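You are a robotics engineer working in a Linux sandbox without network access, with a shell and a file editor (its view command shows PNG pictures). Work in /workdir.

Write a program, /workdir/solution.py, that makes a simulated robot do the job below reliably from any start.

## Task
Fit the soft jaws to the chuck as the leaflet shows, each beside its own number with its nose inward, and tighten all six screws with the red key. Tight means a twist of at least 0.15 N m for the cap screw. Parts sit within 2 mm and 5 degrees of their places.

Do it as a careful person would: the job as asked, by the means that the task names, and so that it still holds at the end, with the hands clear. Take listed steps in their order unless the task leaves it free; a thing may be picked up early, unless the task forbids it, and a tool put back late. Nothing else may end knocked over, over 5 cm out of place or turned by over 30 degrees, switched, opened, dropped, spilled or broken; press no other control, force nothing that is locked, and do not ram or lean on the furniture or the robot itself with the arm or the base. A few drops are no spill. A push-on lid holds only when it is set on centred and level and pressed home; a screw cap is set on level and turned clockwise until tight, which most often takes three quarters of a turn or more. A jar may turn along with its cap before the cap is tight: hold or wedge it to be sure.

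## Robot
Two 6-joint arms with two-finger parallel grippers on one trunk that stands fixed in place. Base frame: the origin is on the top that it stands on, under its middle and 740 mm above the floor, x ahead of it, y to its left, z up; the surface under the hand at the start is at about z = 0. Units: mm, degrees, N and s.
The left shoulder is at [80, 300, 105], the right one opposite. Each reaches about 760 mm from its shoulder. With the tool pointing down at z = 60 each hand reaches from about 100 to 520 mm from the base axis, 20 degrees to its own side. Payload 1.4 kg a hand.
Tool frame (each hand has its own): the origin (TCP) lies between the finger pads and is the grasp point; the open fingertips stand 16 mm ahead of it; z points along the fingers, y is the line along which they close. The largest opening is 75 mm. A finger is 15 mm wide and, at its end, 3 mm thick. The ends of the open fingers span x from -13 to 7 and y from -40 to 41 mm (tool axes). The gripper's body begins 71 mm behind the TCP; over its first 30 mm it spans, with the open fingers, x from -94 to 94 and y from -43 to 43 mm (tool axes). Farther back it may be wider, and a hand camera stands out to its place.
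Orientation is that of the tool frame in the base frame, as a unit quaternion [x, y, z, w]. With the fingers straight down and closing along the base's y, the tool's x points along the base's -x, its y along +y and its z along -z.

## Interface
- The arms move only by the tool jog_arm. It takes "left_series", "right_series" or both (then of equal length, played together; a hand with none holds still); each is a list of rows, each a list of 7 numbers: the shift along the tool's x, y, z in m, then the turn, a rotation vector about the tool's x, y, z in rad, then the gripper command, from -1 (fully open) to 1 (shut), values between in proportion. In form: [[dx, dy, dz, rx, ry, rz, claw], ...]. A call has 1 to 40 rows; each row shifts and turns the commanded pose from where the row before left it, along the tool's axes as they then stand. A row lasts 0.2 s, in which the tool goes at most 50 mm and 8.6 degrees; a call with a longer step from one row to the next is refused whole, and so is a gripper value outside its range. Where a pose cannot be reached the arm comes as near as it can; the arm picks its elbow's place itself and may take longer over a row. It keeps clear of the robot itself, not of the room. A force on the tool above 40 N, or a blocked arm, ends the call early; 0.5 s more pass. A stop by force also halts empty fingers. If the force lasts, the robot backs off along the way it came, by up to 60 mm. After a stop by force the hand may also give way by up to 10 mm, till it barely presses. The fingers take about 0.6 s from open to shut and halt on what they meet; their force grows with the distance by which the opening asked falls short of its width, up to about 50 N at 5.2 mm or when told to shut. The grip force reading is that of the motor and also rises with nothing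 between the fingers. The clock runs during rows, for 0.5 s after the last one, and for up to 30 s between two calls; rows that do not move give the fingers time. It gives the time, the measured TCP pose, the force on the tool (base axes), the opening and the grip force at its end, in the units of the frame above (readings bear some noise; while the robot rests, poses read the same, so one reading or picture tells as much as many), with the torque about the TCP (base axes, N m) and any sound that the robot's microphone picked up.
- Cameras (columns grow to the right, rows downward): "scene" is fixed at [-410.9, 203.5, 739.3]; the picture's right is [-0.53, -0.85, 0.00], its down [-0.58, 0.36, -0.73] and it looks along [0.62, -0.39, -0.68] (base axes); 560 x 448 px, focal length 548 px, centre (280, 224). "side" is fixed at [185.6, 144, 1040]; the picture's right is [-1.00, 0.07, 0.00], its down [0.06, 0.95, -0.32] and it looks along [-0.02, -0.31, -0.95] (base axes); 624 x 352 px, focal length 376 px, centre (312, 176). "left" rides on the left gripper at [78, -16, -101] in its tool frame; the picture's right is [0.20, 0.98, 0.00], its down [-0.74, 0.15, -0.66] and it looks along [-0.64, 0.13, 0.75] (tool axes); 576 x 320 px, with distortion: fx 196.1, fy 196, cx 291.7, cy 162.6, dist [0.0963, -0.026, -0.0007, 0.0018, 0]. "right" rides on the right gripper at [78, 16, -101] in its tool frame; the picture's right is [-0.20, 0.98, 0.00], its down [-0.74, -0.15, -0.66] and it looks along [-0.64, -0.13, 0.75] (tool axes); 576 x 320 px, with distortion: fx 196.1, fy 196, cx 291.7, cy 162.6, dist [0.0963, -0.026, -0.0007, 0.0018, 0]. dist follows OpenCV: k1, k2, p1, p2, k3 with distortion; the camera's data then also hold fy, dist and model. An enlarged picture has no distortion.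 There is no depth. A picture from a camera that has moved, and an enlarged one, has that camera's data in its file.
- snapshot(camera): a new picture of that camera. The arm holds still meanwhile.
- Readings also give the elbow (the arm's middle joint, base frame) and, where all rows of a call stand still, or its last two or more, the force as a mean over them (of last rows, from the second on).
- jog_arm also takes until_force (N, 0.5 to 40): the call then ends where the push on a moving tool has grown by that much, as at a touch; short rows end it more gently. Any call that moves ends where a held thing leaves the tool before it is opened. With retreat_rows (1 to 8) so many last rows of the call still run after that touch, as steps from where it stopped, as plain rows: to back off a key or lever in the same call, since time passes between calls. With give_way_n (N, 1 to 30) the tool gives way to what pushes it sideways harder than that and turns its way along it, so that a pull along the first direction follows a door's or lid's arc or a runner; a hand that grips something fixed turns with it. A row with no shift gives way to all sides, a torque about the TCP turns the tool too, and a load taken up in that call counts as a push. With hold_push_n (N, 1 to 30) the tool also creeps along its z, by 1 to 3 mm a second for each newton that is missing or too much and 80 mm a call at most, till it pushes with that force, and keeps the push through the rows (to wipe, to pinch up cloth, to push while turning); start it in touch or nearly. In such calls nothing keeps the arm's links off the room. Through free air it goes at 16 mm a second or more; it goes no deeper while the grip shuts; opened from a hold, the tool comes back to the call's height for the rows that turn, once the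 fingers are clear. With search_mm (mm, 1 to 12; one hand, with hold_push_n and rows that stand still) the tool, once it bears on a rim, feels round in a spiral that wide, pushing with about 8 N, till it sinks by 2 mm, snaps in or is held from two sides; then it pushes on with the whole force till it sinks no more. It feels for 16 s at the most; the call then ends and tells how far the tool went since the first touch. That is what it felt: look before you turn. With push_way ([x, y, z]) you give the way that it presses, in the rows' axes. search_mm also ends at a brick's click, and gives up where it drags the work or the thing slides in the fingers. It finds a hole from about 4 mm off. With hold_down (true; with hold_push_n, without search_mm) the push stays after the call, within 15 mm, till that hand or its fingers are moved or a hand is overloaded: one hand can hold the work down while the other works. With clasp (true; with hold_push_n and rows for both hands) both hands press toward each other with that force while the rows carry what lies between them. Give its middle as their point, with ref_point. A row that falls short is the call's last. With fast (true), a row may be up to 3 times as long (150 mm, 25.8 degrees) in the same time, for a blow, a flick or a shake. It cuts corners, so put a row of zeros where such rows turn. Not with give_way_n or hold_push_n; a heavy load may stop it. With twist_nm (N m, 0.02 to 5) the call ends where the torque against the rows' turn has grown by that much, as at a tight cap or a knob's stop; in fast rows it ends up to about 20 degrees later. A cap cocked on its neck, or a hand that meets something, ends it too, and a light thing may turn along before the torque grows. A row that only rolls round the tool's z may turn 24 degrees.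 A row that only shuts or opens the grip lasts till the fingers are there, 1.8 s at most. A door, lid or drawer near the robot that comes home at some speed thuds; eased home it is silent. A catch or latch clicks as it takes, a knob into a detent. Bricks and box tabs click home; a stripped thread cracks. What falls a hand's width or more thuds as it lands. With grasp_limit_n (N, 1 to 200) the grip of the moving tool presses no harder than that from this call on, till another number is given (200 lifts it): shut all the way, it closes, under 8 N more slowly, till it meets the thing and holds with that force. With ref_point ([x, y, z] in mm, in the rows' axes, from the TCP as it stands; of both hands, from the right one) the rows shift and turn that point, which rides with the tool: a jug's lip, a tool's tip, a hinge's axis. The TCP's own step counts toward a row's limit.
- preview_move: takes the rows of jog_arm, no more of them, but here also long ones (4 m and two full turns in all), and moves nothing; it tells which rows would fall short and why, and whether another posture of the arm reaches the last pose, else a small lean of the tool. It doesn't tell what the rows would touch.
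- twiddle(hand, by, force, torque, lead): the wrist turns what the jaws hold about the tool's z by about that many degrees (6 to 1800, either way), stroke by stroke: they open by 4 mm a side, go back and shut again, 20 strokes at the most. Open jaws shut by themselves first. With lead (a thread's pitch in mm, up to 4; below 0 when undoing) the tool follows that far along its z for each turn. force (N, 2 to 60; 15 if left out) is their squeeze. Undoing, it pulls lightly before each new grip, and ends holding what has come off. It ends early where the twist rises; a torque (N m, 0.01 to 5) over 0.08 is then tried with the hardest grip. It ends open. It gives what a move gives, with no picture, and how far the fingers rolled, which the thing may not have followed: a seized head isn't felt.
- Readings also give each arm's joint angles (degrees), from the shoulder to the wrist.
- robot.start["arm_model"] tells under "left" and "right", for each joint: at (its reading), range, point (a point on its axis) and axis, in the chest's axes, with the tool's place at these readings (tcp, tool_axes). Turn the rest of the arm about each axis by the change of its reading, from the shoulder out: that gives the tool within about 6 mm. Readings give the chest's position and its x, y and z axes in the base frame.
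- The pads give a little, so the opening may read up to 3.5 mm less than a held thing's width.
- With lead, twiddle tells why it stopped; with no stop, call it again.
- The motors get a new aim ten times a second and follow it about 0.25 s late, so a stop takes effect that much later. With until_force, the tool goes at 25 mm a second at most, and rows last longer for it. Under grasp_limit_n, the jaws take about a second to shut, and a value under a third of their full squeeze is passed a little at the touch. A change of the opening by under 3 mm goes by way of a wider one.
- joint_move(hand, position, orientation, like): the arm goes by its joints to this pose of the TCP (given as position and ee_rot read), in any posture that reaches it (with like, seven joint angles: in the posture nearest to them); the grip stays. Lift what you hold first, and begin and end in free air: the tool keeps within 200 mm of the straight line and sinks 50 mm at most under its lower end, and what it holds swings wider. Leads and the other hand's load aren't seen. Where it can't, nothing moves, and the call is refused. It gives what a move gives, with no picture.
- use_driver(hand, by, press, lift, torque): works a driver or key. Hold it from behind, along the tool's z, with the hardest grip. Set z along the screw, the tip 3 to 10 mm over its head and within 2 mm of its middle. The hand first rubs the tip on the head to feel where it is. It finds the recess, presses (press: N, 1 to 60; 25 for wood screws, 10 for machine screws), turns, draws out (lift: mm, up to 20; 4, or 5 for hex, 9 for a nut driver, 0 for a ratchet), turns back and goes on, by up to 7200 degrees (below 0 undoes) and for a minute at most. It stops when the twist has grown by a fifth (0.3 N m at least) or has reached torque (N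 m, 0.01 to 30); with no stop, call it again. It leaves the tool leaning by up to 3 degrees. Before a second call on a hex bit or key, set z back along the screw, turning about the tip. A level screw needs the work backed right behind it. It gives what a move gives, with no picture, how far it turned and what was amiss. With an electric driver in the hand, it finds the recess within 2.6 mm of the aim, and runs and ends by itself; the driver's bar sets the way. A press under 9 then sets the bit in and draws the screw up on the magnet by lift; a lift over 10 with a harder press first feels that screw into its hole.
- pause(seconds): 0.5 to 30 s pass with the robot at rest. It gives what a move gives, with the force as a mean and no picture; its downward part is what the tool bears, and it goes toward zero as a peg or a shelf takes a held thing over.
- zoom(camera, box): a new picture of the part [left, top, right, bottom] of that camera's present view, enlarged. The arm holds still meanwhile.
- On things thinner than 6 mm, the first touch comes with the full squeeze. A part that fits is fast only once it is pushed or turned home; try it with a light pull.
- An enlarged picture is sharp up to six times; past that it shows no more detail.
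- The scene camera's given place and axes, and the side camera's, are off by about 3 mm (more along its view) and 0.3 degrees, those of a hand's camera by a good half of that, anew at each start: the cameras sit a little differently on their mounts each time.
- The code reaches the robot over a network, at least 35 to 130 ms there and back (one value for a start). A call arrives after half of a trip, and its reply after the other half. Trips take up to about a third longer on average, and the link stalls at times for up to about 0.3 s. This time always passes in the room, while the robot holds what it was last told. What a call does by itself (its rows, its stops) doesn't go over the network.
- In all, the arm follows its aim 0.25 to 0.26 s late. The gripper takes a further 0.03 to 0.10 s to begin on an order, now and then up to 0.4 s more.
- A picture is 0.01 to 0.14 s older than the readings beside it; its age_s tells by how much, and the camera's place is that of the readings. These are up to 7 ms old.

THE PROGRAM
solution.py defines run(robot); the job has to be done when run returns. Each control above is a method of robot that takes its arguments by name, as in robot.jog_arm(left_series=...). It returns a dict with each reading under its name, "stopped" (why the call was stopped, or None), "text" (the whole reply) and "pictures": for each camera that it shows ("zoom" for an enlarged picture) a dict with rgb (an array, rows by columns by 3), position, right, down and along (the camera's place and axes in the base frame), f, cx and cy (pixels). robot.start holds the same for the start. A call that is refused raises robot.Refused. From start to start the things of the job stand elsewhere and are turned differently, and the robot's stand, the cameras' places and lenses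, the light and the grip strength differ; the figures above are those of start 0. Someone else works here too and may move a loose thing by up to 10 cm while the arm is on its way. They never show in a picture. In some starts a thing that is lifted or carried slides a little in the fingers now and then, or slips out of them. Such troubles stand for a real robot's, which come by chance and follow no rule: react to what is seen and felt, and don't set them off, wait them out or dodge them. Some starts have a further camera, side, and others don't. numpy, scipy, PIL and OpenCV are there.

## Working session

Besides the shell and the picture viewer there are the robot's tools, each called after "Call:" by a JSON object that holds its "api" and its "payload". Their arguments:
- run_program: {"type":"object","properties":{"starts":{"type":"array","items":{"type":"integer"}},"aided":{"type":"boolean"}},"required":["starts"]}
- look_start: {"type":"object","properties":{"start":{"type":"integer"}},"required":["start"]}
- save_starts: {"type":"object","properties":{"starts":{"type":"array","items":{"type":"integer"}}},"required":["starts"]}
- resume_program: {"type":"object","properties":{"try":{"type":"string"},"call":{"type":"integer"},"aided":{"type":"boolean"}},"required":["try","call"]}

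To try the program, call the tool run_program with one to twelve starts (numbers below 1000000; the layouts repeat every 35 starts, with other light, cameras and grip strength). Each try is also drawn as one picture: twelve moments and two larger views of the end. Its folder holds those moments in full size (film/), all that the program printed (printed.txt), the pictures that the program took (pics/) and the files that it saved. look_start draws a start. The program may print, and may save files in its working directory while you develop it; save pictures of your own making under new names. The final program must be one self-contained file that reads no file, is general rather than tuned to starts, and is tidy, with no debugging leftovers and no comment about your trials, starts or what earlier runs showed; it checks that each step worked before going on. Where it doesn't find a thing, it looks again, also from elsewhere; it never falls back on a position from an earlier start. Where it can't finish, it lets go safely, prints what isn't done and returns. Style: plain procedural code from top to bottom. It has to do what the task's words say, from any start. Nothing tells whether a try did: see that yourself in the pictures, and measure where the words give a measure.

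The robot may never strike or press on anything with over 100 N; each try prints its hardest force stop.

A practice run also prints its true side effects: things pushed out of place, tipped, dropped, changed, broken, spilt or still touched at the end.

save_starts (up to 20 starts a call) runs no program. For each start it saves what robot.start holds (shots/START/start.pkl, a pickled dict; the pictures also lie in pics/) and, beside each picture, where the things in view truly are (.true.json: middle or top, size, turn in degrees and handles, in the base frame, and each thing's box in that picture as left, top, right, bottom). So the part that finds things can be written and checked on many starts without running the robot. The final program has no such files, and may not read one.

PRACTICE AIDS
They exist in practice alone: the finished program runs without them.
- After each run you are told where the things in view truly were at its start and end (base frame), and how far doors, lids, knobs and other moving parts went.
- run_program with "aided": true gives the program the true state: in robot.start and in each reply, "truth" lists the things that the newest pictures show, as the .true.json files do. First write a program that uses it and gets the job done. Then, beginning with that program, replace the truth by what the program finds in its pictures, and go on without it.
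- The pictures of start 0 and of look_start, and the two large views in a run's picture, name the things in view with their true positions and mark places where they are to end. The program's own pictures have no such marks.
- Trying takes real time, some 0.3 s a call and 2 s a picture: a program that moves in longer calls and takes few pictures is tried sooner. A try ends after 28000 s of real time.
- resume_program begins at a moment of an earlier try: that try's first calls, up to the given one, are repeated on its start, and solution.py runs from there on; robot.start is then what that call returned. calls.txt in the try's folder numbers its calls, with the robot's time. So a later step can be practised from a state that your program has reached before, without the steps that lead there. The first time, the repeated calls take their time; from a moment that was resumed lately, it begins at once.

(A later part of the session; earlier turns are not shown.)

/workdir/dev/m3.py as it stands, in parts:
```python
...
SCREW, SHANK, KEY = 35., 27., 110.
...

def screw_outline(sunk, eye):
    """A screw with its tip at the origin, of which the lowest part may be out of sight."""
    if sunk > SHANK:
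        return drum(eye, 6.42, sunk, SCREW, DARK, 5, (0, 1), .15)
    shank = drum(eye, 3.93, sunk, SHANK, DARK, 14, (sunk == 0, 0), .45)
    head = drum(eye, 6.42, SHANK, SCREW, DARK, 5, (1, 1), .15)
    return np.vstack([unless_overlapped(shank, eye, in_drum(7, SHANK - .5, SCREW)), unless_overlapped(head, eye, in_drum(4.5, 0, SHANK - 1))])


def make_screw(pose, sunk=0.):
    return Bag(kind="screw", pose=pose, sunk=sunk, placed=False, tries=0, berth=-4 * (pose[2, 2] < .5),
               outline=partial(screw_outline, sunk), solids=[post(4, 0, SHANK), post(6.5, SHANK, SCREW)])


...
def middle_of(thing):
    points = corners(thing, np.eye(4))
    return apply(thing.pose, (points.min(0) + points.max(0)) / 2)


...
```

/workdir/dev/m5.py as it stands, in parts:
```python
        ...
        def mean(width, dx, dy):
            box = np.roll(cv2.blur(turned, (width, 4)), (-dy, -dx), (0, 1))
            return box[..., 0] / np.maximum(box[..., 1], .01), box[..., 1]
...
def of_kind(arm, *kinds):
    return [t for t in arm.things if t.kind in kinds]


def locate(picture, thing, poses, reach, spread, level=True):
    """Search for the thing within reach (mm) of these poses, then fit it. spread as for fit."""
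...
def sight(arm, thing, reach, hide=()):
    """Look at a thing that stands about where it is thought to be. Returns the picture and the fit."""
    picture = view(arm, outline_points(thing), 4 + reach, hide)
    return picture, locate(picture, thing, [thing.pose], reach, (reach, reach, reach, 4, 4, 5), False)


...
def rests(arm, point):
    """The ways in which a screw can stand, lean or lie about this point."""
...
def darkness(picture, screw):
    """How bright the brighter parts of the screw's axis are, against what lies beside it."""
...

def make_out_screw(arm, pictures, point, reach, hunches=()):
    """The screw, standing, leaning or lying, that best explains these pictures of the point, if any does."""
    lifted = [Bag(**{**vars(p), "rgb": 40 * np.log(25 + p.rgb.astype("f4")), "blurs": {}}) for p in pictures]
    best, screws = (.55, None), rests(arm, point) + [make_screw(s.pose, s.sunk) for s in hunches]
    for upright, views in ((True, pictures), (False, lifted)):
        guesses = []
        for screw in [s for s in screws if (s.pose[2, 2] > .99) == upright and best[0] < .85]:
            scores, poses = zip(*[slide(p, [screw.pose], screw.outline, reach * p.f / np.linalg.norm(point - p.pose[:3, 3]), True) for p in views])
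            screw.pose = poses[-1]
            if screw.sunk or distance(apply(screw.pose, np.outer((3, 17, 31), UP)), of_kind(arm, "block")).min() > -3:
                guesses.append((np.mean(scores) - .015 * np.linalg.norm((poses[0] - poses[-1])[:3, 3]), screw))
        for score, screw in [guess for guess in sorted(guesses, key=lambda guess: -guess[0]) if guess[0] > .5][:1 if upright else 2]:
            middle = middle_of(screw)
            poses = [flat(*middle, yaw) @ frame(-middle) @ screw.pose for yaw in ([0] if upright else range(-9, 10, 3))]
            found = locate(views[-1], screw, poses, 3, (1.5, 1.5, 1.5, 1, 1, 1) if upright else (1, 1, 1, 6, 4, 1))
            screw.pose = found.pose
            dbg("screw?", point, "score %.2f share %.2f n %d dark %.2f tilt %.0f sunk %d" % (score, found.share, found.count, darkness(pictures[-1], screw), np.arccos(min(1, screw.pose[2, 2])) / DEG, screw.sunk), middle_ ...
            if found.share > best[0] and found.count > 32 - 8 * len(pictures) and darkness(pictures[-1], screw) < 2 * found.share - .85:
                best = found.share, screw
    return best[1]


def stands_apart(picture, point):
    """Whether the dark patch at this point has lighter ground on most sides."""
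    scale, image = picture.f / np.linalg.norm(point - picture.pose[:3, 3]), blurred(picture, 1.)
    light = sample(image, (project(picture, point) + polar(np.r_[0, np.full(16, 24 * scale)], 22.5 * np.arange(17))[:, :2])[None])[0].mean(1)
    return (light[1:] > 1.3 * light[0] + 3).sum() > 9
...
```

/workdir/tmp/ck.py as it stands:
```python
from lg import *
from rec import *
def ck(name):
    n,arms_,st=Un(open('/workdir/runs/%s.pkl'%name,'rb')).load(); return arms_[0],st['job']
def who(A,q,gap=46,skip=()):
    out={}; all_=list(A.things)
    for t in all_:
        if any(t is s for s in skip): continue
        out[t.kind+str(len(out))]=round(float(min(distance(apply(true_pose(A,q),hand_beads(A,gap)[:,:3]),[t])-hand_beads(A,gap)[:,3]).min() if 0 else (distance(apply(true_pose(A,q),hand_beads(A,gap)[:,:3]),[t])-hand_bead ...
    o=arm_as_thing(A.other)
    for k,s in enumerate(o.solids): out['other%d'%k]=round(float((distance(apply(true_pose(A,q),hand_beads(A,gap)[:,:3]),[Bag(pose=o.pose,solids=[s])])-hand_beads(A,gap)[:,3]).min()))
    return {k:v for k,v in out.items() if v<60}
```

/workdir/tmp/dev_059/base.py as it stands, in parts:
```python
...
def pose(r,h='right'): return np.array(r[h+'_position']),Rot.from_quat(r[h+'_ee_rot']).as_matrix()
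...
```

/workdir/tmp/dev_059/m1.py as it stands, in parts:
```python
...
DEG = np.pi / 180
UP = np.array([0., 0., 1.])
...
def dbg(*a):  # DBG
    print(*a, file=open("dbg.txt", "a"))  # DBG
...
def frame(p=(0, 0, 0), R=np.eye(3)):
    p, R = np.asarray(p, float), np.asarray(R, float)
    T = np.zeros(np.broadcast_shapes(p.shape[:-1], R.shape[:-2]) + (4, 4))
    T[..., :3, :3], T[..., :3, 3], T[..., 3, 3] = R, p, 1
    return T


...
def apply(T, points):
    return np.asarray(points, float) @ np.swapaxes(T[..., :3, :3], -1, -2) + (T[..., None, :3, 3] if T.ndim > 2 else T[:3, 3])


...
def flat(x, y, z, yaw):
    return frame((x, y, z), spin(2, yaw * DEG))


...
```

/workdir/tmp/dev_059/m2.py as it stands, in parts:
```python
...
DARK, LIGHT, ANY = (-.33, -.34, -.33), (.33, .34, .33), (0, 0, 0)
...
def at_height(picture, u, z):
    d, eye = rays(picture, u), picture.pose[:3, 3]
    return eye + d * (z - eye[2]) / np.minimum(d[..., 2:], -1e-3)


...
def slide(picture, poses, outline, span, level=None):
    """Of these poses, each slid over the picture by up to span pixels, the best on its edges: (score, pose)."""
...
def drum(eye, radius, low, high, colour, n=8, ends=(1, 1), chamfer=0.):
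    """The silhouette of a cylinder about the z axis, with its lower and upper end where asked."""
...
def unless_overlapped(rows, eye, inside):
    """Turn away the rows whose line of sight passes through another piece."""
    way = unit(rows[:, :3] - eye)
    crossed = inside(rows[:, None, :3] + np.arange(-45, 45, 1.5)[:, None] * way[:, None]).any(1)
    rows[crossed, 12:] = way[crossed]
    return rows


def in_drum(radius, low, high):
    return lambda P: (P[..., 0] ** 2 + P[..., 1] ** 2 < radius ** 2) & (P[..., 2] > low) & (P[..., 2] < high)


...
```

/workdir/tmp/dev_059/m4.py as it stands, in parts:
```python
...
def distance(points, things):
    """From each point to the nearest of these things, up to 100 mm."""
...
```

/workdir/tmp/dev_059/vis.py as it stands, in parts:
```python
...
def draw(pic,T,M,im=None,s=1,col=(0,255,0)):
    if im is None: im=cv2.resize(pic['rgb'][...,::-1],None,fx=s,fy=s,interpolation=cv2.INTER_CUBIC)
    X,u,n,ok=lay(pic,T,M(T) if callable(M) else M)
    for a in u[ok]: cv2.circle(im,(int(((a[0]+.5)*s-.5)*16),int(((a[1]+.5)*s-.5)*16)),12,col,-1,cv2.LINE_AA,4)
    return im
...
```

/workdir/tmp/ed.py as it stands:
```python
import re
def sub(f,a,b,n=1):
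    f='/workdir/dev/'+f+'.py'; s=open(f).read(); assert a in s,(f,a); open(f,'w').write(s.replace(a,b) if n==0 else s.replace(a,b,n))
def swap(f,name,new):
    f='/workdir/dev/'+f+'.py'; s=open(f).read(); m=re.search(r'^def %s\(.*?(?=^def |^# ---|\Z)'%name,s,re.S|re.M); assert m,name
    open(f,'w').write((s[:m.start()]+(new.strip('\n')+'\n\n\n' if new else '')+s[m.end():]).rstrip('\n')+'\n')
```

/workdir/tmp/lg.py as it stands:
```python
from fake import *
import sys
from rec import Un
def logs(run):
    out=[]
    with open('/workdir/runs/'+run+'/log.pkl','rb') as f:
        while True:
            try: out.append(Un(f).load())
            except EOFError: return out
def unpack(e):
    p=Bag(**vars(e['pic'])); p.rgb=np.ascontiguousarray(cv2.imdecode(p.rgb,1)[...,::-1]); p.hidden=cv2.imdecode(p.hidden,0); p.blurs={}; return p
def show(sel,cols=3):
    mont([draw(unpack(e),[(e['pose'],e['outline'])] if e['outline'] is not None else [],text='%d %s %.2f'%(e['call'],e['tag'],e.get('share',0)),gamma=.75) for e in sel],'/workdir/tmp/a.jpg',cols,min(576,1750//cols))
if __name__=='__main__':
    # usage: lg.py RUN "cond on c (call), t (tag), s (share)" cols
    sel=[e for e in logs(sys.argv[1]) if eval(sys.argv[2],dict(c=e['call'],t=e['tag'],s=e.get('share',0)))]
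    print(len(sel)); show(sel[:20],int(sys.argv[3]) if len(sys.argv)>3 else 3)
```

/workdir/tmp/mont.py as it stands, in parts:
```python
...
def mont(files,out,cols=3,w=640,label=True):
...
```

```bash
cd /workdir/tmp; grep -v "lookout\|jaw fits\|^cal" /workdir/runs/061_start54/dbg.txt | cut -c1-150 | tail -32
```

```text
grasp jaw 29.4 57.2
in hand 0.89 41 [-0.18 -0.08  1.54 -0.71  0.26 -0.13] gap 29.4
in hand 0.87 41 [-0.01 -0.02  0.01  0.03  0.15 -0.07] gap 29.4
set down [-1.33  1.06  0.1 ] [-0.19 -0.15 -0.16]
== step 8 call 252 at 117 s cpu 6 sim 285
jaw merits 2 1.93 -9.0
shift right -5.0 None
shift right 3.2917161347448793 (array([208. ,  80. ,  26.1]), array([1., 0., 0.]), np.float64(59.99999999999999))
jaw hover 0.9 53 [ 6.92 -1.39 -4.1   0.37  2.59 -0.4 ]
grasp jaw 29.6 58.0
in hand 0.83 35 [ 0.72  0.02  0.27 -0.55 -3.97  0.3 ] gap 29.6
in hand 0.92 22 [-1.24  0.86  0.12  0.2   3.02 -1.46] gap 29.6
set down [ 0.23 -0.78  2.18] [-0.33  0.16 -0.08]
== step 9 call 267 at 156 s cpu 8 sim 360
jaw merits 2 2.0 -9.0
shift right 3.4635401289304832 (array([208.,  40.,   0.]), array([0., 0., 1.]), np.float64(160.0))
jaw hover 0.8 74 [-2.61 -2.08 -1.09 -1.9  -0.61  0.56]
grasp jaw 25.8 57.6
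in hand 0.89 71 [-0.42 -1.61 -1.33  0.33 -0.07 -0.37] gap 25.8
in hand 0.96 77 [ 0.35 -1.13 -0.   -2.17 -0.5   0.13] gap 25.8
set down [0.27 1.18 2.59] [-0.69 -0.01 -0.02]
== step 10 call 282 at 200 s cpu 9 sim 388
jaw merits 2 2.0 1.58
jaw hover 0.87 103 [-0.1   1.94 -3.87  1.46 -1.69  1.88]
grasp jaw 25.8 58.0
in hand 0.85 67 [ 1.06  0.56 -0.37 -0.29 -1.23  0.29] gap 25.8
in hand 0.93 74 [ 0.05 -0.09 -0.07 -0.12 -0.12  0.1 ] gap 25.8
chuck 1.0 108 [ 0.2   0.13 -0.22  0.03  0.23  0.11]
   down [-0.18  0.1  -1.16 -0.11 -0.07 -0.18]
   rubbed [-0.43 -0.36 -0.92 -0.34  0.03 -0.18]
seated 0.82 1.0 [ 0.01  0.17 -0.74  1.2  -1.21 -0.71]
== step 11 call 306 at 257 s cpu 10 sim 424
```

Call:
{"api": "resume_program", "payload": {"try": "053_start57", "call": 287}}

```text
start 57: the program ran to its end; ended at 520 s after 136 calls; force stops 0; side effects: none; picture: runs/062_start57/film.png
truly, at the start (base frame, mm): soft jaw middle [190.0, -60.0, 15.0], turned 119.0 degrees; soft jaw middle [362.0, 121.0, 15.0], turned -169.0 degrees; soft jaw middle [263.0, -172.0, 15.0], turned 56.0 degrees; cap screw middle [364.0, -420.0, 18.0], turned 66.0 degrees; cap screw middle [479.0, -408.0, 18.0], turned -32.0 degrees; cap screw middle [423.0, -421.0, 18.0], turned 179.0 degrees; cap screw middle [511.0, -236.0, 24.0], turned -112.0 degrees; cap screw middle [590.0, -357.0, 24.0], turned 45.0 degrees; cap screw middle [608.0, -275.0, 18.0], turned -130.0 degrees; g clamp middle [304.0, 417.0, 13.0], turned -60.0 degrees; t-handle hex key middle [721.0, -438.0, 65.0], turned -45.0 degrees; chuck leaflet middle [628.0, 6.0, 133.0], turned -36.0 degrees
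truly, at the end (base frame, mm): soft jaw middle [460.0, -175.0, 80.0], turned 42.0 degrees; soft jaw middle [429.0, -216.0, 66.0], turned -13.0 degrees; soft jaw middle [436.0, -264.0, 80.0], turned -69.0 degrees; cap screw middle [364.0, -420.0, 18.0], turned 66.0 degrees; cap screw middle [479.0, -408.0, 18.0], turned -32.0 degrees; cap screw middle [423.0, -421.0, 18.0], turned 179.0 degrees; cap screw middle [511.0, -236.0, 24.0], turned -112.0 degrees; cap screw middle [590.0, -357.0, 24.0], turned 45.0 degrees; cap screw middle [608.0, -275.0, 18.0], turned -130.0 degrees; chuck leaflet middle [628.0, 6.0, 133.0], turned -36.0 degrees; g clamp middle [304.0, 417.0, 13.0], turned -60.0 degrees
053_start57/s3 0.3605551275464336
Trying again: a jaw doesn't sit
Trying again: a jaw doesn't sit
Trying again: a jaw doesn't sit
Trying again: no place to look at the jaw from
Trying again: a jaw is out of reach
Trying again: a jaw is out of reach
Not done: 2 jaws aren't fitted, 6 screws aren't in and 6 aren't tight.
```

Call:
{"api": "resume_program", "payload": {"try": "053_start81", "call": 357}}

```text
start 81: the program ran to its end; ended at 725 s after 244 calls; force stops 0; side effects: none; picture: runs/063_start81/film.png
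truly, at the start (base frame, mm): soft jaw middle [92.0, 101.0, 15.0], turned 137.0 degrees; soft jaw middle [-73.0, 142.0, 15.0], turned -127.0 degrees; soft jaw middle [106.0, -39.0, 15.0], turned 31.0 degrees; cap screw middle [238.0, -201.0, 24.0], turned 102.0 degrees; cap screw middle [267.0, -266.0, 18.0], turned 113.0 degrees; cap screw middle [333.0, -386.0, 18.0], turned 1.0 degrees; cap screw middle [382.0, -219.0, 24.0], turned 45.0 degrees; cap screw middle [414.0, -251.0, 24.0], turned 45.0 degrees; cap screw middle [445.0, -283.0, 24.0], turned 45.0 degrees; t-handle hex key middle [544.0, -332.0, 65.0], turned -45.0 degrees; chuck leaflet middle [431.0, 55.0, 133.0], turned -41.0 degrees; g clamp middle [127.0, 523.0, 13.0], turned -60.0 degrees
truly, at the end (base frame, mm): soft jaw middle [277.0, -77.0, 77.0], turned 45.0 degrees; soft jaw middle [199.0, -97.0, 77.0], turned 165.0 degrees; soft jaw middle [256.0, -155.0, 77.0], turned -75.0 degrees; cap screw middle [238.0, -201.0, 24.0], turned 102.0 degrees; cap screw middle [262.0, -175.0, 81.0], turned 146.0 degrees; cap screw middle [178.0, -92.0, 81.0], turned 65.0 degrees; cap screw middle [203.0, -99.0, 81.0], turned 39.0 degrees; cap screw middle [274.0, -80.0, 81.0], turned 59.0 degrees; g clamp middle [127.0, 523.0, 13.0], turned -60.0 degrees; chuck leaflet middle [431.0, 55.0, 133.0], turned -41.0 degrees; t-handle hex key middle [544.0, -332.0, 65.0], turned -45.0 degrees
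053_start81/s9 0.42426406871193456
Trying again: the screw isn't where it was seen
Trying again: the screw is out of reach
Trying again: the screw is out of reach
Trying again: the screw isn't where it was seen
Trying again: the screw isn't where it was seen
Trying again: the screw isn't where it was seen
Not done: 0 jaws aren't fitted, 1 screws aren't in and 6 aren't tight.
```

Call:
{"api": "resume_program", "payload": {"try": "053_start64", "call": 325}}

```text
start 64: the program ran to its end; ended at 794 s after 174 calls; force stops 0; side effects: none; picture: runs/064_start64/film.png
truly, at the start (base frame, mm): soft jaw middle [159.0, -128.0, 15.0], turned 65.0 degrees; soft jaw middle [140.0, -42.0, 15.0], turned -169.0 degrees; soft jaw middle [238.0, -40.0, 15.0], turned -142.0 degrees; cap screw middle [430.0, -393.0, 18.0], turned 57.0 degrees; cap screw middle [435.0, -443.0, 18.0], turned -49.0 degrees; cap screw middle [360.0, -500.0, 18.0], turned -155.0 degrees; cap screw middle [584.0, -197.0, 18.0], turned -106.0 degrees; cap screw middle [621.0, -341.0, 18.0], turned 125.0 degrees; cap screw middle [601.0, -286.0, 18.0], turned -71.0 degrees; g clamp middle [304.0, 417.0, 13.0], turned -60.0 degrees; chuck leaflet middle [598.0, 55.0, 133.0], turned -61.0 degrees; t-handle hex key middle [721.0, -438.0, 65.0], turned -45.0 degrees
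truly, at the end (base frame, mm): soft jaw middle [453.0, -183.0, 77.0], turned 45.0 degrees; soft jaw middle [376.0, -204.0, 77.0], turned 165.0 degrees; soft jaw middle [433.0, -260.0, 77.0], turned -75.0 degrees; cap screw middle [469.0, -168.0, 81.0], turned 96.0 degrees; cap screw middle [432.0, -256.0, 81.0], turned -93.0 degrees; cap screw middle [450.0, -186.0, 76.0], turned -71.0 degrees; cap screw middle [438.0, -281.0, 81.0], turned -129.0 degrees; cap screw middle [355.0, -198.0, 81.0], turned 75.0 degrees; cap screw middle [380.0, -205.0, 81.0], turned -107.0 degrees; duct tape middle [-14.0, 750.0, 24.0], turned -45.0 degrees; g clamp middle [304.0, 417.0, 13.0], turned -60.0 degrees
053_start64/s9 0.31622776601682895
Done: three jaws are fitted, six screws are tight and the key is back in its holder.
```

```bash
cd /workdir/tmp; grep -v "lookout\|jaw fits\|^cal" /workdir/runs/062_start57/dbg.txt | cut -c1-150 | head -60; echo; grep -v "      key\|entry\|crept\|stroke\|      jaw" /workdir/runs/064_start64/dbg.txt | cut -c1-150 | tail -22; grep "  key" /workdir/runs/064_start64/dbg.txt | sed -n '1,4p;$p'| cut -c1-150
```

```text
jaw! 1 [ 458.21 -229.9    62.15] [-0.3   0.95  0.06]
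jaw merits 2 0.46 0.46
jaw merits 1 -9.08 -9.08
jaw hover 0.89 93 [-0.61 -0.3   0.4   0.27  0.32 -0.11]
grasp jaw 25.8 55.1
in hand 0.72 55 [ 1.38  0.22  0.16 -0.18 -0.06 -0.2 ] gap 25.8
in hand 0.82 62 [ 0.29 -0.    0.02  0.02  0.06 -0.12] gap 25.8
chuck 0.97 63 [ 0.55  1.23  0.26 -0.28  0.1   0.47]
   down [-2.72  2.18  1.66  0.5   0.27 -0.02]
   rubbed [-2.75  0.44 -0.55  0.4  -0.08 -0.16]
seated 0.85 0.81 [ -0.22   0.5    4.03   0.94 -13.1    1.13]
seated 0.91 0.88 [ -0.5    0.5    4.16  -0.02 -12.28   0.44]
TROUBLE a jaw doesn't sit
== step 4 call 344 at 76 s cpu 6 sim 401
jaw merits 2 0.15 0.15
jaw merits 1 -9.07 -9.07
jaw hover 0.85 98 [ 1.78 -0.59  0.28  0.01  0.23  0.33]
grasp jaw 25.8 54.8
in hand 0.77 62 [-0.15  0.11 -0.44 -0.28  0.24 -0.16] gap 25.8
in hand 0.81 65 [-0.08  0.47 -0.06  0.69 -0.09 -0.39] gap 25.8
chuck 0.98 65 [-0.13 -0.07 -0.26 -0.35  0.13  0.16]
   down [-2.33  0.72  3.07 -0.02  0.1   0.03]
   rubbed [-2.9   0.15  0.6   0.08  0.09 -0.18]
seated 0.86 0.83 [ -1.68   0.12   2.12   3.06 -14.59   1.2 ]
seated 0.93 0.84 [ -1.79   0.67   4.2    0.06 -12.16   0.54]
TROUBLE a jaw doesn't sit
== step 5 call 379 at 130 s cpu 7 sim 448
jaw merits 2 0.06 0.03
jaw merits 1 -9.24 -9.24
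jaw hover 0.88 100 [ 2.04 -0.52 -0.32  0.12  0.14  0.43]
grasp jaw 25.8 54.6
in hand 0.78 62 [ 0.31 -0.02  0.08 -0.4   0.22 -0.57] gap 25.8
in hand 0.8 64 [-0.18  0.06 -0.03  0.1   0.07 -0.04] gap 25.8
chuck 0.96 65 [ 1.35  0.14  2.1  -0.43 -0.16  0.34]
   down [-2.4   1.99  5.04  0.57  0.19  0.08]
   rubbed [-3.06  1.35  2.79  0.59  0.34  0.07]
   rubbed [-3.4   1.17  1.83  0.58 -0.02 -0.28]
   rubbed [-3.71  0.66  0.88  0.77  0.39 -0.18]
seated 0.77 0.86 [-3.7  -3.13  1.2   2.69 -0.5   6.77]
seated 0.89 0.88 [-4.11 -2.92  2.    2.39 -0.18  6.13]
TROUBLE a jaw doesn't sit
== step 6 call 416 at 190 s cpu 10 sim 501
jaw merits 2 0.41 0.32
jaw merits 1 -9.09 -9.09
left sight 0.7608695652173914 105 [-0.07 21.14 13.04  1.58  2.19  1.58]
TROUBLE no place to look at the jaw from
== step 7 call 421 at 201 s cpu 10 sim 519
jaw merits 2 -9.02 -9.02
jaw merits 1 -9.09 -9.09
TROUBLE a jaw is out of reach
== step 8 call 422 at 202 s cpu 11 sim 520
jaw merits 2 -9.15 -9.15
jaw merits 1 -9.17 -9.17
TROUBLE a jaw is out of reach
== step 9 call 423 at 202 s cpu 11 sim 520

STOP stopped in row 5 (right hand): the torque grew by the amount asked; the commanded pose is now the measured one 17.2 [ 11.19   9.54  84.86  54.51 
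   wring 3 0.25
   wring 6 0.29
   wring 9 0.41
== step 10 call 464 at 284 s cpu 5 sim 719
swivel 2.0 72.5 72.5
   level [ 1.25  2.99 -7.59]
   feel 0 [ 0.54 -0.12 -1.3 ]
   feel 1 [-1.1   1.23 -0.1 ]
   feel 2 [ 2.09 -1.61 -0.6 ]
   feel 3 [5.24 3.33 0.15]
   feel 4 [-1.33  1.12 -0.5 ]
   feel 5 [ 6.08 -0.58 -0.27]
   feel 6 [-1.14  2.85 -1.55]
   feel 7 [-0.79 -0.57 -2.32]
   feel 8 [ 6.98  2.39 -0.3 ]
   feel 9 [-4.19  2.77 -2.83]
   deeper -8.051535871310357
key down [0.61 5.24 3.59]
key home 0.8507462686567164 114
== step 11 call 498 at 341 s cpu 6 sim 787
== step 12 call 498 at 341 s cpu 6 sim 787
      key 0.88 67 [-0.06  0.37  0.41  0.07 -0.63 -0.14] gap 17.2
      key 0.51 37 [-0.89 -0.53 -3.16 -0.48 -1.68 -0.47] gap 17.2
      key 1.0 77 [-0.47  0.12  0.03  0.05  0.04 -0.08] gap 17.2
      key 0.99 80 [ 0.06 -0.04 -0.01 -0.    0.02 -0.22] gap 17.2
      key 0.67 53 [-1.2   0.41  4.65  0.11 -0.55 -0.14] gap 17.2
```

```bash
cd /workdir/tmp; python lg.py 062_start57 "t=='jaw' and s>.5" 4
```

```text
15
```

View /workdir/tmp/a.jpg

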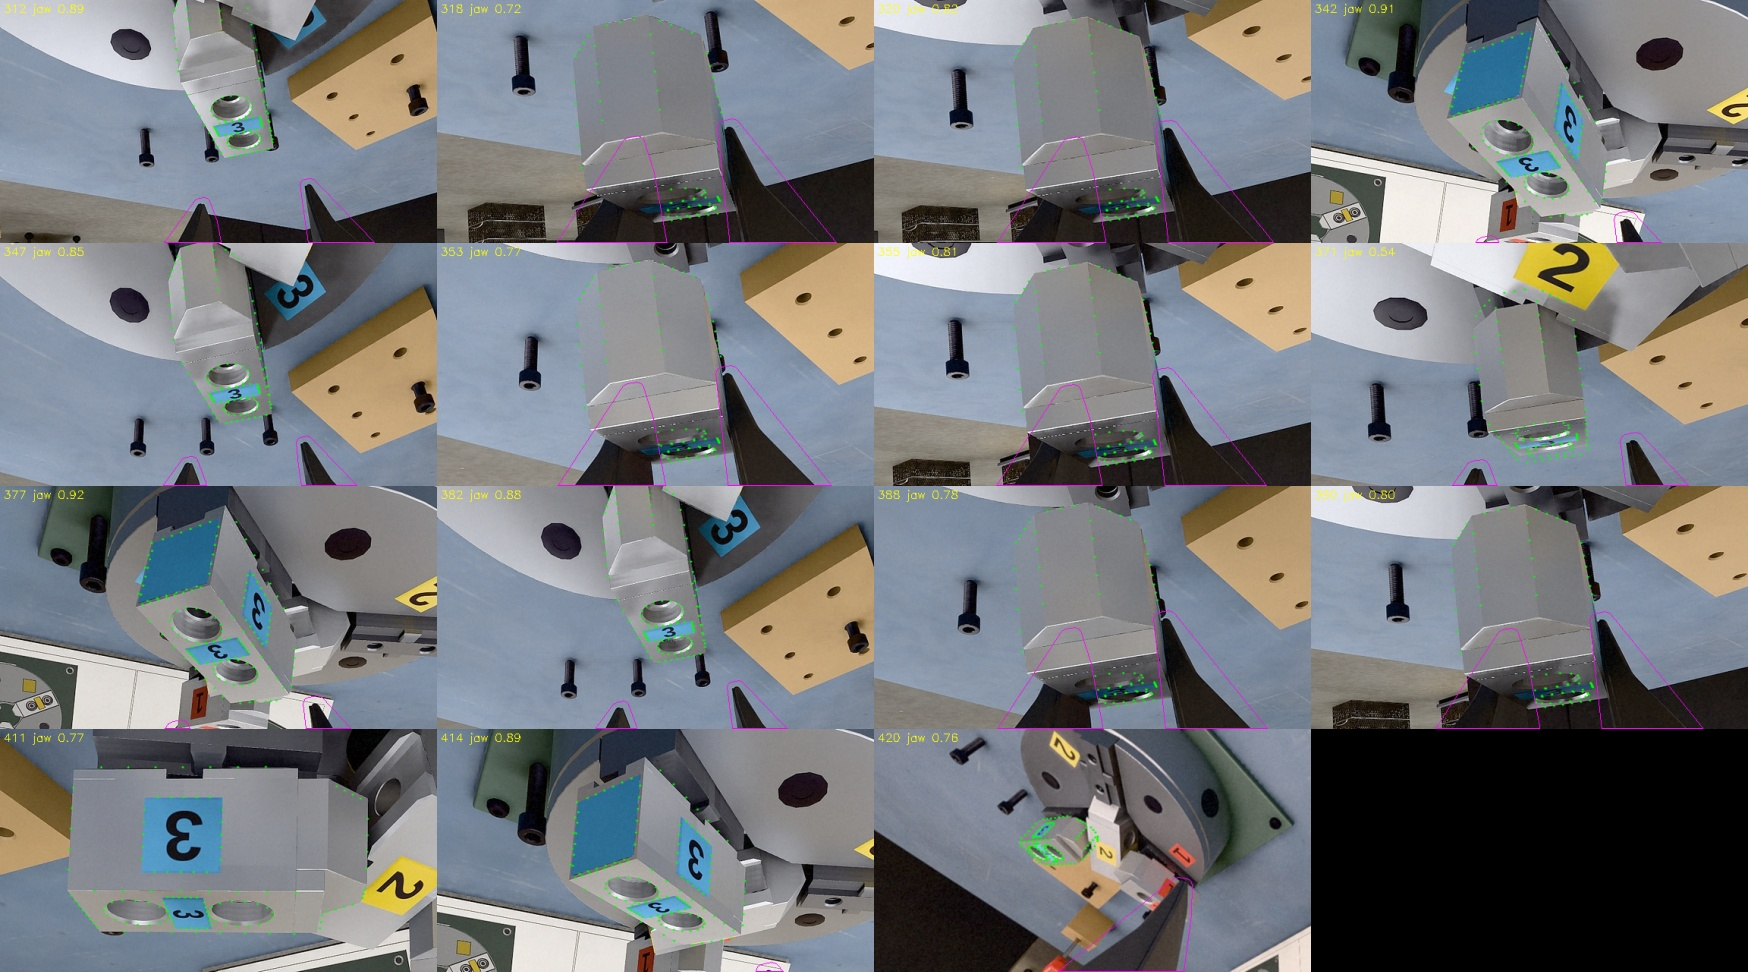

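```bash
cd /workdir/tmp; grep -v "lookout\|jaw fits\|^cal" /workdir/runs/063_start81/dbg.txt | awk '!/screw\?/ || /\[ ?2[2-6][0-9]\.[0-9 ]* -(1[89]|2[012])[0-9]/' | cut -c1-170 | head -60;  python - <<'E'
from ck import *
L=[e for e in logs('063_start81') if e['tag']=='screw' and np.linalg.norm(e['pose'][:2,3]-(245,-205))<35]
print(len(L)); seen={}
for e in L: seen[e['call']]=e if e['call'] not in seen or e['share']>seen[e['call']]['share'] else seen[e['call']]
show(list(seen.values())[:16],4)
E
```

```text
pick 0.81 [ 241.14 -196.43    6.86] [  4.91 -16.49 139.49  57.75 -12.4   96.22] angle -15 30.0
   views [1 3 3 3 3 3 3 3 3] 3
screw? [ 241.38 -196.37   24.36] score 0.69 share 0.44 n 24 dark 0.49 tilt 1 sunk 0 [ 239.73 -191.61   24.34]
screw? [ 241.38 -196.37   24.36] score 0.60 share 0.37 n 22 dark 0.76 tilt 85 sunk 0 [ 243.45 -192.12   11.09]
screw? [ 241.38 -196.37   24.36] score 0.50 share 0.22 n 13 dark 0.54 tilt 85 sunk 0 [ 248.79 -188.37   11.6 ]
TROUBLE the screw isn't where it was seen
== step 10 call 363 at 9 s cpu 2 sim 545
screw? [ 248.01 -227.19   20.  ] score 0.74 share 0.39 n 17 dark 0.20 tilt 0 sunk 0 [ 248.12 -227.78   17.52]
screw? [ 248.01 -227.19   20.  ] score 0.63 share 0.24 n 13 dark 1.08 tilt 84 sunk 0 [ 245.75 -216.75   11.43]
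screw? [ 248.01 -227.19   20.  ] score 0.63 share 0.19 n 11 dark 1.05 tilt 81 sunk 0 [ 245.75 -217.28    6.14]
screw? [ 242.21 -202.87   20.  ] score 0.54 share 1.00 n 23 dark 0.42 tilt 0 sunk 0 [ 241.51 -196.47   24.45]
screw? [ 242.21 -202.87   20.  ] score 0.53 share 0.27 n 14 dark 1.28 tilt 84 sunk 0 [ 245.51 -214.62   11.43]
screw? [ 248.72 -221.3    20.  ] score 0.55 share 0.27 n 11 dark 0.31 tilt 0 sunk 0 [ 246.78 -217.55   17.3 ]
screw? [ 244.17 -209.6    20.  ] score 0.54 share 0.31 n 12 dark 0.33 tilt 0 sunk 0 [ 246.02 -213.86   23.42]
screw? [ 255.31 -194.05   20.  ] score 0.56 share 0.93 n 39 dark 0.67 tilt 1 sunk 0 [ 240.72 -192.23   24.22]
TROUBLE the screw is out of reach
== step 11 call 400 at 47 s cpu 16 sim 572
screw? [ 254.24 -192.66   20.  ] score 0.60 share 1.00 n 43 dark 0.71 tilt 1 sunk 0 [ 239.83 -191.57   24.23]
TROUBLE the screw is out of reach
== step 12 call 405 at 57 s cpu 22 sim 580
screw? [ 252.63 -201.68   20.  ] score 0.51 share 0.21 n 13 dark 1.04 tilt 88 sunk 0 [ 254.59 -216.27   10.36]
screw? [ 245.31 -199.32   20.  ] score 0.68 share 0.29 n 14 dark 0.65 tilt 1 sunk 0 [ 245.96 -196.58   23.24]
screw? [ 245.31 -199.32   20.  ] score 0.51 share 0.17 n 10 dark 0.59 tilt 84 sunk 0 [ 245.45 -191.57   11.27]
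screw? [ 240.61 -187.41   20.  ] score 0.69 share 0.31 n 15 dark 0.62 tilt 1 sunk 0 [ 245.94 -196.54   23.23]
screw? [ 240.61 -187.41   20.  ] score 0.52 share 0.18 n 11 dark 0.56 tilt 85 sunk 0 [ 245.39 -191.43   11.09]
screw? [ 244.89 -225.83   20.  ] score 0.60 share 0.29 n 14 dark 0.27 tilt 0 sunk 0 [ 245.74 -225.94   17.48]
screw? [ 249.2 -200.4   20. ] score 0.53 share 0.89 n 25 dark 0.38 tilt 1 sunk 0 [ 241.83 -195.67   23.87]
pick 1.12 [ 241.67 -195.58    6.38] [  4.67 -16.53 139.82  57.25 -12.88  95.98] angle -15 30.0
   views [0 3 3 3 3 3 3 3 3] 3
screw? [ 241.83 -195.67   23.87] score 0.65 share 0.35 n 19 dark 0.42 tilt 0 sunk 0 [ 240.13 -190.05   23.6 ]
screw? [ 241.83 -195.67   23.87] score 0.58 share 0.33 n 20 dark 0.78 tilt 85 sunk 0 [ 243.65 -190.8    10.91]
TROUBLE the screw isn't where it was seen
== step 13 call 468 at 116 s cpu 37 sim 627
screw? [ 242.78 -202.56   20.  ] score 0.53 share 0.20 n 11 dark 1.08 tilt 84 sunk 0 [ 246.47 -216.54   11.49]
screw? [ 248.99 -226.95   20.  ] score 0.74 share 0.39 n 17 dark 0.18 tilt 0 sunk 0 [ 248.67 -227.55   17.64]
screw? [ 248.99 -226.95   20.  ] score 0.64 share 0.28 n 17 dark 1.05 tilt 85 sunk 0 [ 246.09 -219.45    5.21]
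screw? [ 248.99 -226.95   20.  ] score 0.63 share 0.30 n 16 dark 1.26 tilt 82 sunk 0 [ 246.38 -215.57   11.86]
screw? [ 249.51 -221.87   20.  ] score 0.54 share 0.49 n 18 dark 0.36 tilt 0 sunk 0 [ 247.18 -213.1    23.26]
screw? [ 243.76 -210.37   20.  ] score 0.52 share 0.32 n 12 dark 0.34 tilt 0 sunk 0 [ 247.32 -212.9    23.32]
screw? [ 244.6  -225.46   20.  ] score 0.53 share 0.33 n 18 dark 1.05 tilt 89 sunk 0 [ 249.22 -215.69   10.04]
screw? [ 244.6  -225.46   20.  ] score 0.53 share 0.14 n 9 dark 1.02 tilt 86 sunk 0 [ 255.29 -217.95    5.02]
screw? [ 251.3  -201.74   20.  ] score 0.51 share 0.86 n 24 dark 0.39 tilt 0 sunk 0 [ 242.12 -195.85   23.98]
screw? [ 251.3  -201.74   20.  ] score 0.52 share 0.20 n 13 dark 1.02 tilt 85 sunk 0 [ 253.01 -216.14   11.47]
screw? [ 246.46 -228.27   20.  ] score 0.70 share 0.36 n 16 dark 0.24 tilt 1 sunk 0 [ 247.37 -228.57   17.31]
screw? [ 247.47 -199.81   20.  ] score 0.78 share 0.88 n 30 dark 0.62 tilt 0 sunk 0 [ 242.06 -197.14   24.86]
pick 1.21 [ 242.05 -197.06    7.36] [  4.84 -20.77 142.34  56.44 -12.47 103.92] angle -15 30.0
   views [1 3 3 3 3 3 3 3 3] 3
screw? [ 242.06 -197.14   24.86] score 0.63 share 0.48 n 26 dark 0.45 tilt 0 sunk 0 [ 239.86 -190.61   23.59]
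screw? [ 242.06 -197.14   24.86] score 0.55 share 0.35 n 21 dark 0.81 tilt 85 sunk 0 [ 243.13 -191.43   10.93]
TROUBLE the screw isn't where it was seen
== step 14 call 545 at 184 s cpu 54 sim 681
screw? [ 245.38 -199.48   20.  ] score 0.67 share 0.34 n 17 dark 0.54 tilt 1 sunk 0 [ 245.99 -196.53   23.31]
screw? [ 245.38 -199.48   20.  ] score 0.53 share 0.18 n 11 dark 0.57 tilt 84 sunk 0 [ 245.27 -191.03   11.42]
screw? [ 240.84 -187.18   20.  ] score 0.70 share 0.34 n 17 dark 0.51 tilt 1 sunk 0 [ 246.11 -196.54   23.3 ]
screw? [ 240.84 -187.18   20.  ] score 0.55 share 0.17 n 10 dark 0.57 tilt 84 sunk 0 [ 245.3  -190.92   11.28]
screw? [ 245.76 -226.75   20.  ] score 0.53 share 0.15 n 7 dark 0.32 tilt 0 sunk 0 [ 247.06 -227.24   17.68]
screw? [ 249.53 -200.92   20.  ] score 0.69 share 0.87 n 26 dark 0.39 tilt 1 sunk 0 [ 242.76 -196.79   23.8 ]
pick 1.21 [ 242.57 -196.84    6.3 ] [  5.29 -19.89 141.87  56.54 -12.1  104.36] angle -15 30.0
   views [1 3 3 3 3 3 3 3 3] 3
screw? [ 242.76 -196.79   23.8 ] score 0.66 share 0.46 n 25 dark 0.43 tilt 1 sunk 0 [ 238.83 -191.13   24.19]
43
```

View /workdir/tmp/a.jpg

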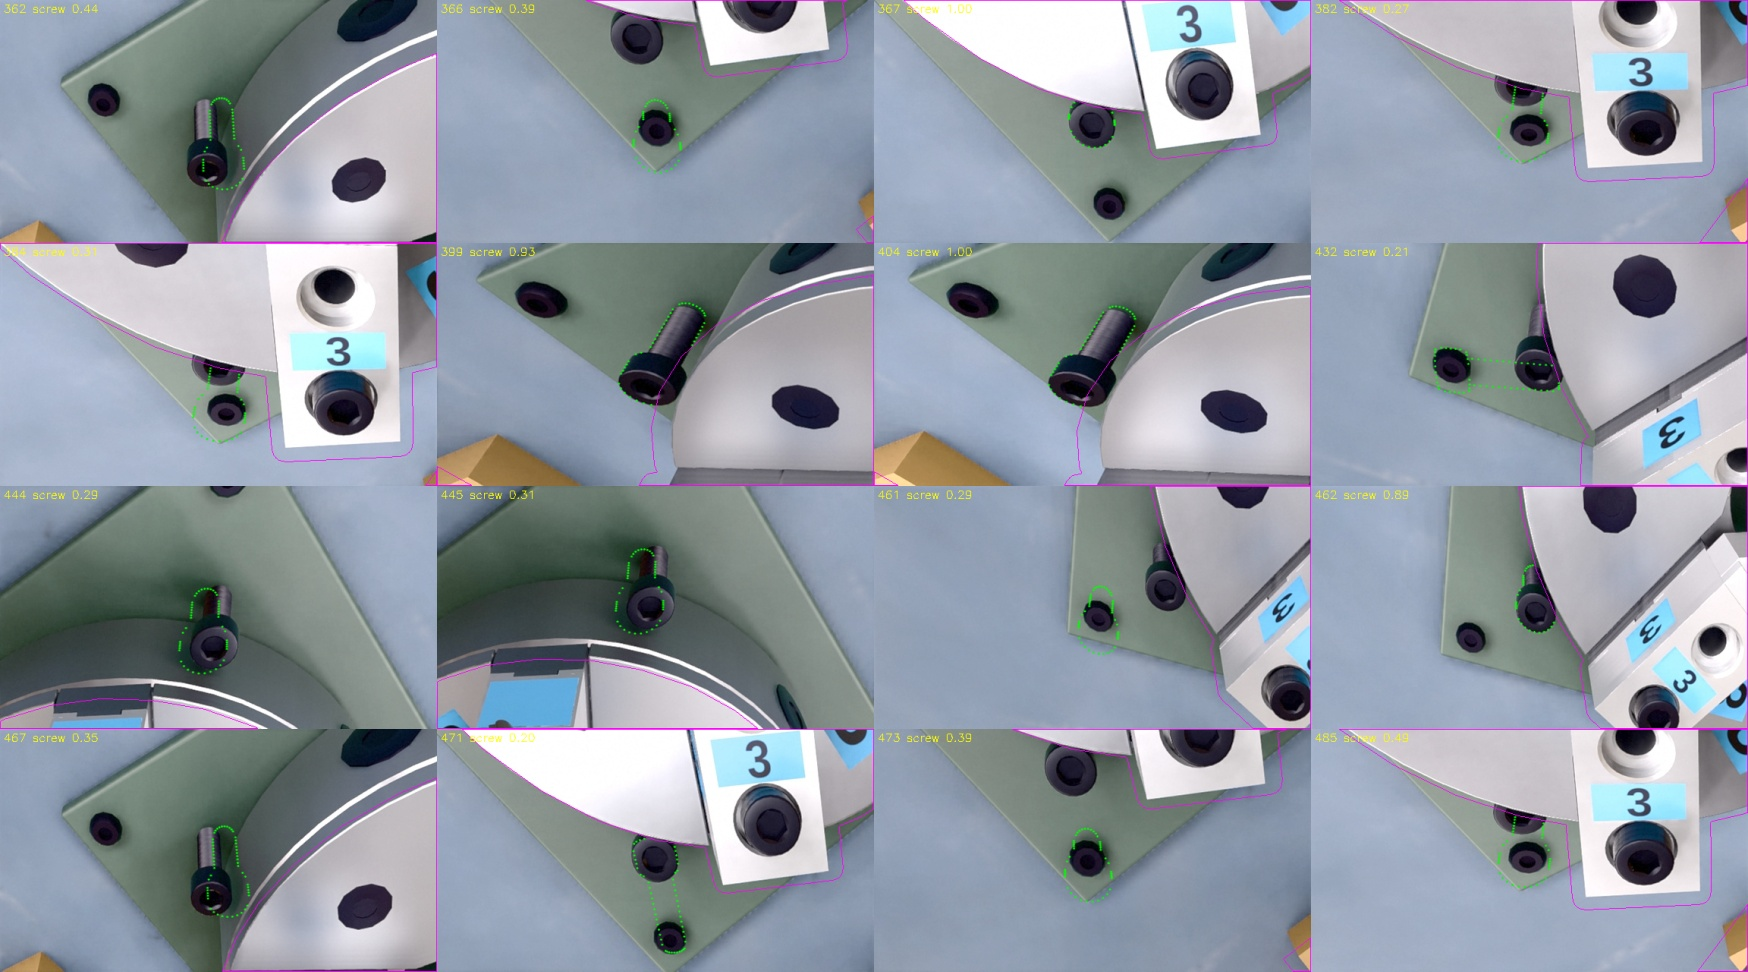

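```bash
cd /workdir/tmp; cat > s1.py <<'E'
from ck import *
L=[e for e in logs('063_start81') if e['tag']=='screw' and np.linalg.norm(e['pose'][:2,3]-(245,-205))<35]
seen={}
for e in L:
    if e['call'] not in seen and e['pose'][2,2]>.99: seen[e['call']]=e
def outl(cs,ch,sunk,eye):
    shank = drum(eye, 3.93, sunk, SHANK, cs, 14, (sunk == 0, 0), .45)
    head = drum(eye, 6.42, SHANK, SCREW, ch, 5, (1, 1), .15)
    return np.vstack([unless_overlapped(shank, eye, in_drum(7, SHANK - .5, SCREW)), unless_overlapped(head, eye, in_drum(4.5, 0, SHANK - 1))])
for c,e in seen.items():
    p=unpack(e); lift=Bag(**{**vars(p), "rgb": 40 * np.log(25 + p.rgb.astype("f4")), "blurs": {}}); row=[]
    for v in (p,lift):
        for cs,ch in ((DARK,DARK),(ANY,DARK),(ANY,ANY)):
            s=make_screw(frame([*e['pose'][:2,3],6.])); s.outline=partial(outl,cs,ch,0.)
            sc,T=slide(v,[s.pose],s.outline,14*p.f/np.linalg.norm(s.pose[:3,3]-p.pose[:3,3]),True)
            f=locate(v,s,[T],3,(1.5,1.5,1.5,1,1,1)); row.append('%.2f/%.2f (%.0f,%.0f)'%(sc,f.share,*f.pose[:2,3]))
    print(c,' | '.join(row))
E
python s1.py
```

```text
362 0.64/0.39 (241,-191) | 0.72/0.94 (242,-196) | 0.65/0.94 (242,-196) | 0.53/0.39 (240,-191) | 0.61/0.94 (242,-196) | 0.53/0.94 (242,-196)
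366 0.73/0.39 (248,-226) | 0.67/0.43 (248,-226) | 0.63/0.35 (247,-229) | 0.52/0.11 (248,-227) | 0.44/0.26 (247,-229) | 0.40/0.28 (247,-229)
367 0.57/1.00 (241,-196) | 0.57/1.00 (241,-196) | 0.55/1.00 (241,-196) | 0.54/1.00 (241,-196) | 0.54/1.00 (241,-196) | 0.44/1.00 (241,-196)
382 0.53/0.31 (246,-214) | 0.47/0.28 (246,-214) | 0.42/0.25 (249,-224) | 0.37/0.17 (248,-228) | 0.32/0.21 (249,-227) | 0.33/0.21 (249,-227)
384 0.56/0.30 (245,-214) | 0.50/0.23 (246,-214) | 0.44/0.42 (245,-214) | 0.37/0.17 (248,-228) | 0.32/0.21 (249,-227) | 0.33/0.21 (249,-227)
399 0.59/0.95 (240,-192) | 0.53/0.93 (243,-193) | 0.52/0.95 (240,-192) | 0.52/0.95 (241,-192) | 0.43/0.90 (241,-192) | 0.41/0.90 (242,-193)
404 0.62/1.00 (240,-191) | 0.55/0.98 (242,-192) | 0.54/0.98 (240,-191) | 0.54/0.98 (240,-191) | 0.44/0.98 (240,-191) | 0.42/0.88 (242,-192)
444 0.68/0.35 (246,-196) | 0.60/0.35 (246,-196) | 0.53/0.88 (243,-198) | 0.61/0.29 (245,-196) | 0.52/0.29 (245,-196) | 0.46/0.90 (243,-198)
445 0.68/0.73 (243,-199) | 0.59/0.31 (246,-196) | 0.53/0.90 (243,-198) | 0.61/0.73 (243,-198) | 0.52/0.25 (246,-196) | 0.46/0.92 (243,-198)
461 0.50/0.31 (244,-224) | 0.46/0.33 (244,-224) | 0.40/0.33 (247,-229) | 0.33/0.00 (244,-224) | 0.31/0.23 (247,-230) | 0.33/0.23 (247,-229)
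462 0.55/0.89 (242,-196) | 0.61/0.93 (242,-196) | 0.55/0.93 (242,-196) | 0.44/0.85 (242,-196) | 0.45/0.93 (242,-196) | 0.37/0.93 (242,-196)
467 0.60/0.39 (240,-190) | 0.69/0.94 (242,-195) | 0.62/0.94 (242,-195) | 0.51/0.37 (240,-190) | 0.59/0.94 (242,-195) | 0.52/0.94 (242,-195)
473 0.72/0.39 (249,-226) | 0.65/0.32 (249,-226) | 0.60/0.41 (248,-228) | 0.52/0.24 (248,-230) | 0.43/0.26 (248,-230) | 0.39/0.26 (248,-230)
485 0.54/0.43 (247,-213) | 0.49/0.43 (247,-213) | 0.43/0.21 (248,-222) | 0.37/0.17 (248,-228) | 0.31/0.25 (249,-228) | 0.32/0.25 (249,-228)
487 0.53/0.35 (247,-213) | 0.48/0.31 (247,-214) | 0.43/0.19 (250,-221) | 0.37/0.17 (248,-228) | 0.32/0.21 (249,-228) | 0.33/0.21 (249,-228)
511 0.49/0.86 (242,-196) | 0.48/0.93 (242,-196) | 0.45/0.93 (242,-196) | 0.41/0.86 (242,-196) | 0.39/0.93 (242,-196) | 0.35/0.93 (242,-196)
538 0.70/0.29 (246,-227) | 0.65/0.39 (247,-231) | 0.55/0.39 (247,-231) | 0.46/0.25 (249,-230) | 0.41/0.32 (248,-230) | 0.36/0.32 (248,-230)
539 0.73/0.88 (242,-197) | 0.71/0.94 (242,-197) | 0.66/0.94 (242,-197) | 0.68/0.88 (242,-197) | 0.65/0.91 (242,-197) | 0.55/0.91 (242,-197)
544 0.57/0.46 (240,-191) | 0.66/0.96 (242,-196) | 0.58/0.94 (242,-196) | 0.50/0.41 (240,-190) | 0.58/0.96 (242,-196) | 0.50/0.96 (242,-196)
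577 0.62/0.30 (246,-196) | 0.54/0.33 (245,-196) | 0.50/0.85 (243,-198) | 0.57/0.28 (246,-197) | 0.47/0.28 (246,-196) | 0.42/0.85 (243,-198)
578 0.63/0.35 (246,-196) | 0.55/0.38 (246,-196) | 0.52/0.85 (243,-198) | 0.57/0.22 (246,-197) | 0.47/0.22 (246,-196) | 0.43/0.90 (243,-198)
594 0.51/0.17 (245,-226) | 0.46/0.20 (245,-226) | 0.39/0.21 (248,-231) | 0.33/0.23 (250,-229) | 0.32/0.23 (248,-231) | 0.33/0.23 (248,-231)
595 0.70/0.87 (243,-197) | 0.73/0.90 (243,-197) | 0.67/0.90 (243,-197) | 0.61/0.90 (243,-197) | 0.60/0.97 (243,-197) | 0.50/0.97 (243,-197)
600 0.59/0.39 (239,-191) | 0.68/0.94 (242,-196) | 0.60/0.96 (242,-196) | 0.50/0.37 (240,-191) | 0.58/0.96 (242,-196) | 0.50/0.96 (242,-196)
```

```bash
cd /workdir/tmp; python - <<'E'
from ed import *
swap('m3','screw_outline','''
def screw_outline(sunk, eye, colour=DARK):
    """A screw with its tip at the origin, of which the lowest part may be out of sight."""
    if sunk > SHANK:
        return drum(eye, 6.42, sunk, SCREW, colour, 5, (0, 1), .15)
    shank = drum(eye, 3.93, sunk, SHANK, colour, 14, (sunk == 0, 0), .45)
    head = drum(eye, 6.42, SHANK, SCREW, colour, 5, (1, 1), .15)
    return np.vstack([unless_overlapped(shank, eye, in_drum(7, SHANK - .5, SCREW)), unless_overlapped(head, eye, in_drum(4.5, 0, SHANK - 1))])
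''')
swap('m5','make_out_screw','''
def make_out_screw(arm, pictures, point, reach, hunches=()):
    """The screw, standing, leaning or lying, that best explains these pictures of the point, if any does.

    In the shade, a glint can make it lighter than the ground.
    """
    lifted = [Bag(**{**vars(p), "rgb": 40 * np.log(25 + p.rgb.astype("f4")), "blurs": {}}) for p in pictures]
    best, screws = (.55, None), rests(arm, point) + list(hunches)
    for upright, views, colour, least in ((True, pictures, DARK, .55), (False, lifted, DARK, .55), (True, pictures, ANY, .75), (False, pictures, ANY, .75)):
        guesses = []
        for screw in [make_screw(s.pose, s.sunk) for s in screws if (s.pose[2, 2] > .99) == upright and best[0] < (.85 if colour is DARK else .7)]:
            screw.outline = partial(screw.outline, colour=colour)
            scores, poses = zip(*[slide(p, [screw.pose], screw.outline, reach * p.f / np.linalg.norm(point - p.pose[:3, 3]), True) for p in views])
            screw.pose = poses[-1]
            if screw.sunk or distance(apply(screw.pose, np.outer((3, 17, 31), UP)), of_kind(arm, "block")).min() > -3:
                guesses.append((np.mean(scores) - .015 * np.linalg.norm((poses[0] - poses[-1])[:3, 3]), screw))
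        for score, screw in [guess for guess in sorted(guesses, key=lambda guess: -guess[0]) if guess[0] > (.5 if colour is DARK else .42)][:1 if upright else 2]:
            middle = middle_of(screw)
            poses = [flat(*middle, yaw) @ frame(-middle) @ screw.pose for yaw in ([0] if upright else range(-9, 10, 3))]
            found = locate(views[-1], screw, poses, 3, (1.5, 1.5, 1.5, 1, 1, 1) if upright else (1, 1, 1, 6, 4, 1))
            screw.pose = found.pose
            dbg("screw?", point, "score %.2f share %.2f n %d dark %.2f tilt %.0f sunk %d" % (score, found.share, found.count, darkness(pictures[-1], screw), np.arccos(min(1, screw.pose[2, 2])) / DEG, screw.sunk), middle_of(screw), "any" * (colour is ANY))
            if found.share > max(best[0], least) and found.count > 32 - 8 * len(pictures) and darkness(pictures[-1], screw) < 2 * found.share - .85:
                best = found.share, screw
    return best[1]
''')
E
cat > s2.py <<'E'
from ck import *
import re
ims=[]; n=0; t0=time.time()
for run in sys.argv[1:]:
    A,job=ck(run+('/s0' if run[:3]=='053' else '/s10')); L=logs(run); seen={}
    for e in L:
        if e['tag']=='screw' and e['pose'][2,3]<45: seen.setdefault(e['call'],[]).append(e)
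    todo=[es for es in seen.values() if max(e['share'] for e in es)<.7][:28]
    for es in todo:
        e=es[0]; p=unpack(e); point=at_height(p,np.array([288.,160.]),20); point=apply(e['prior'],(0,0,17)); n+=1
        s=make_out_screw(A,[p],point,14)
        if s and s.outline.keywords['colour'] is ANY:
            ims.append(draw(p,[(s.pose,s.outline)],text='%s %d %s'%(run,e['call'],[l for l in open('dbg.txt').read().split('\n')[-4:] if 'any' in l][0].split(']')[1][11:34]),gamma=.7))
print(n,len(ims),time.time()-t0); mont(ims[:20],'a.jpg',4,440)
E
timeout 570 python s2.py 053_start38 053_start48 053_start55 053_start68 053_start64 053_start57 053_start54 053_start70 053_start91 053_start50 053_start81
```

```text
61 2 42.497544288635254
```

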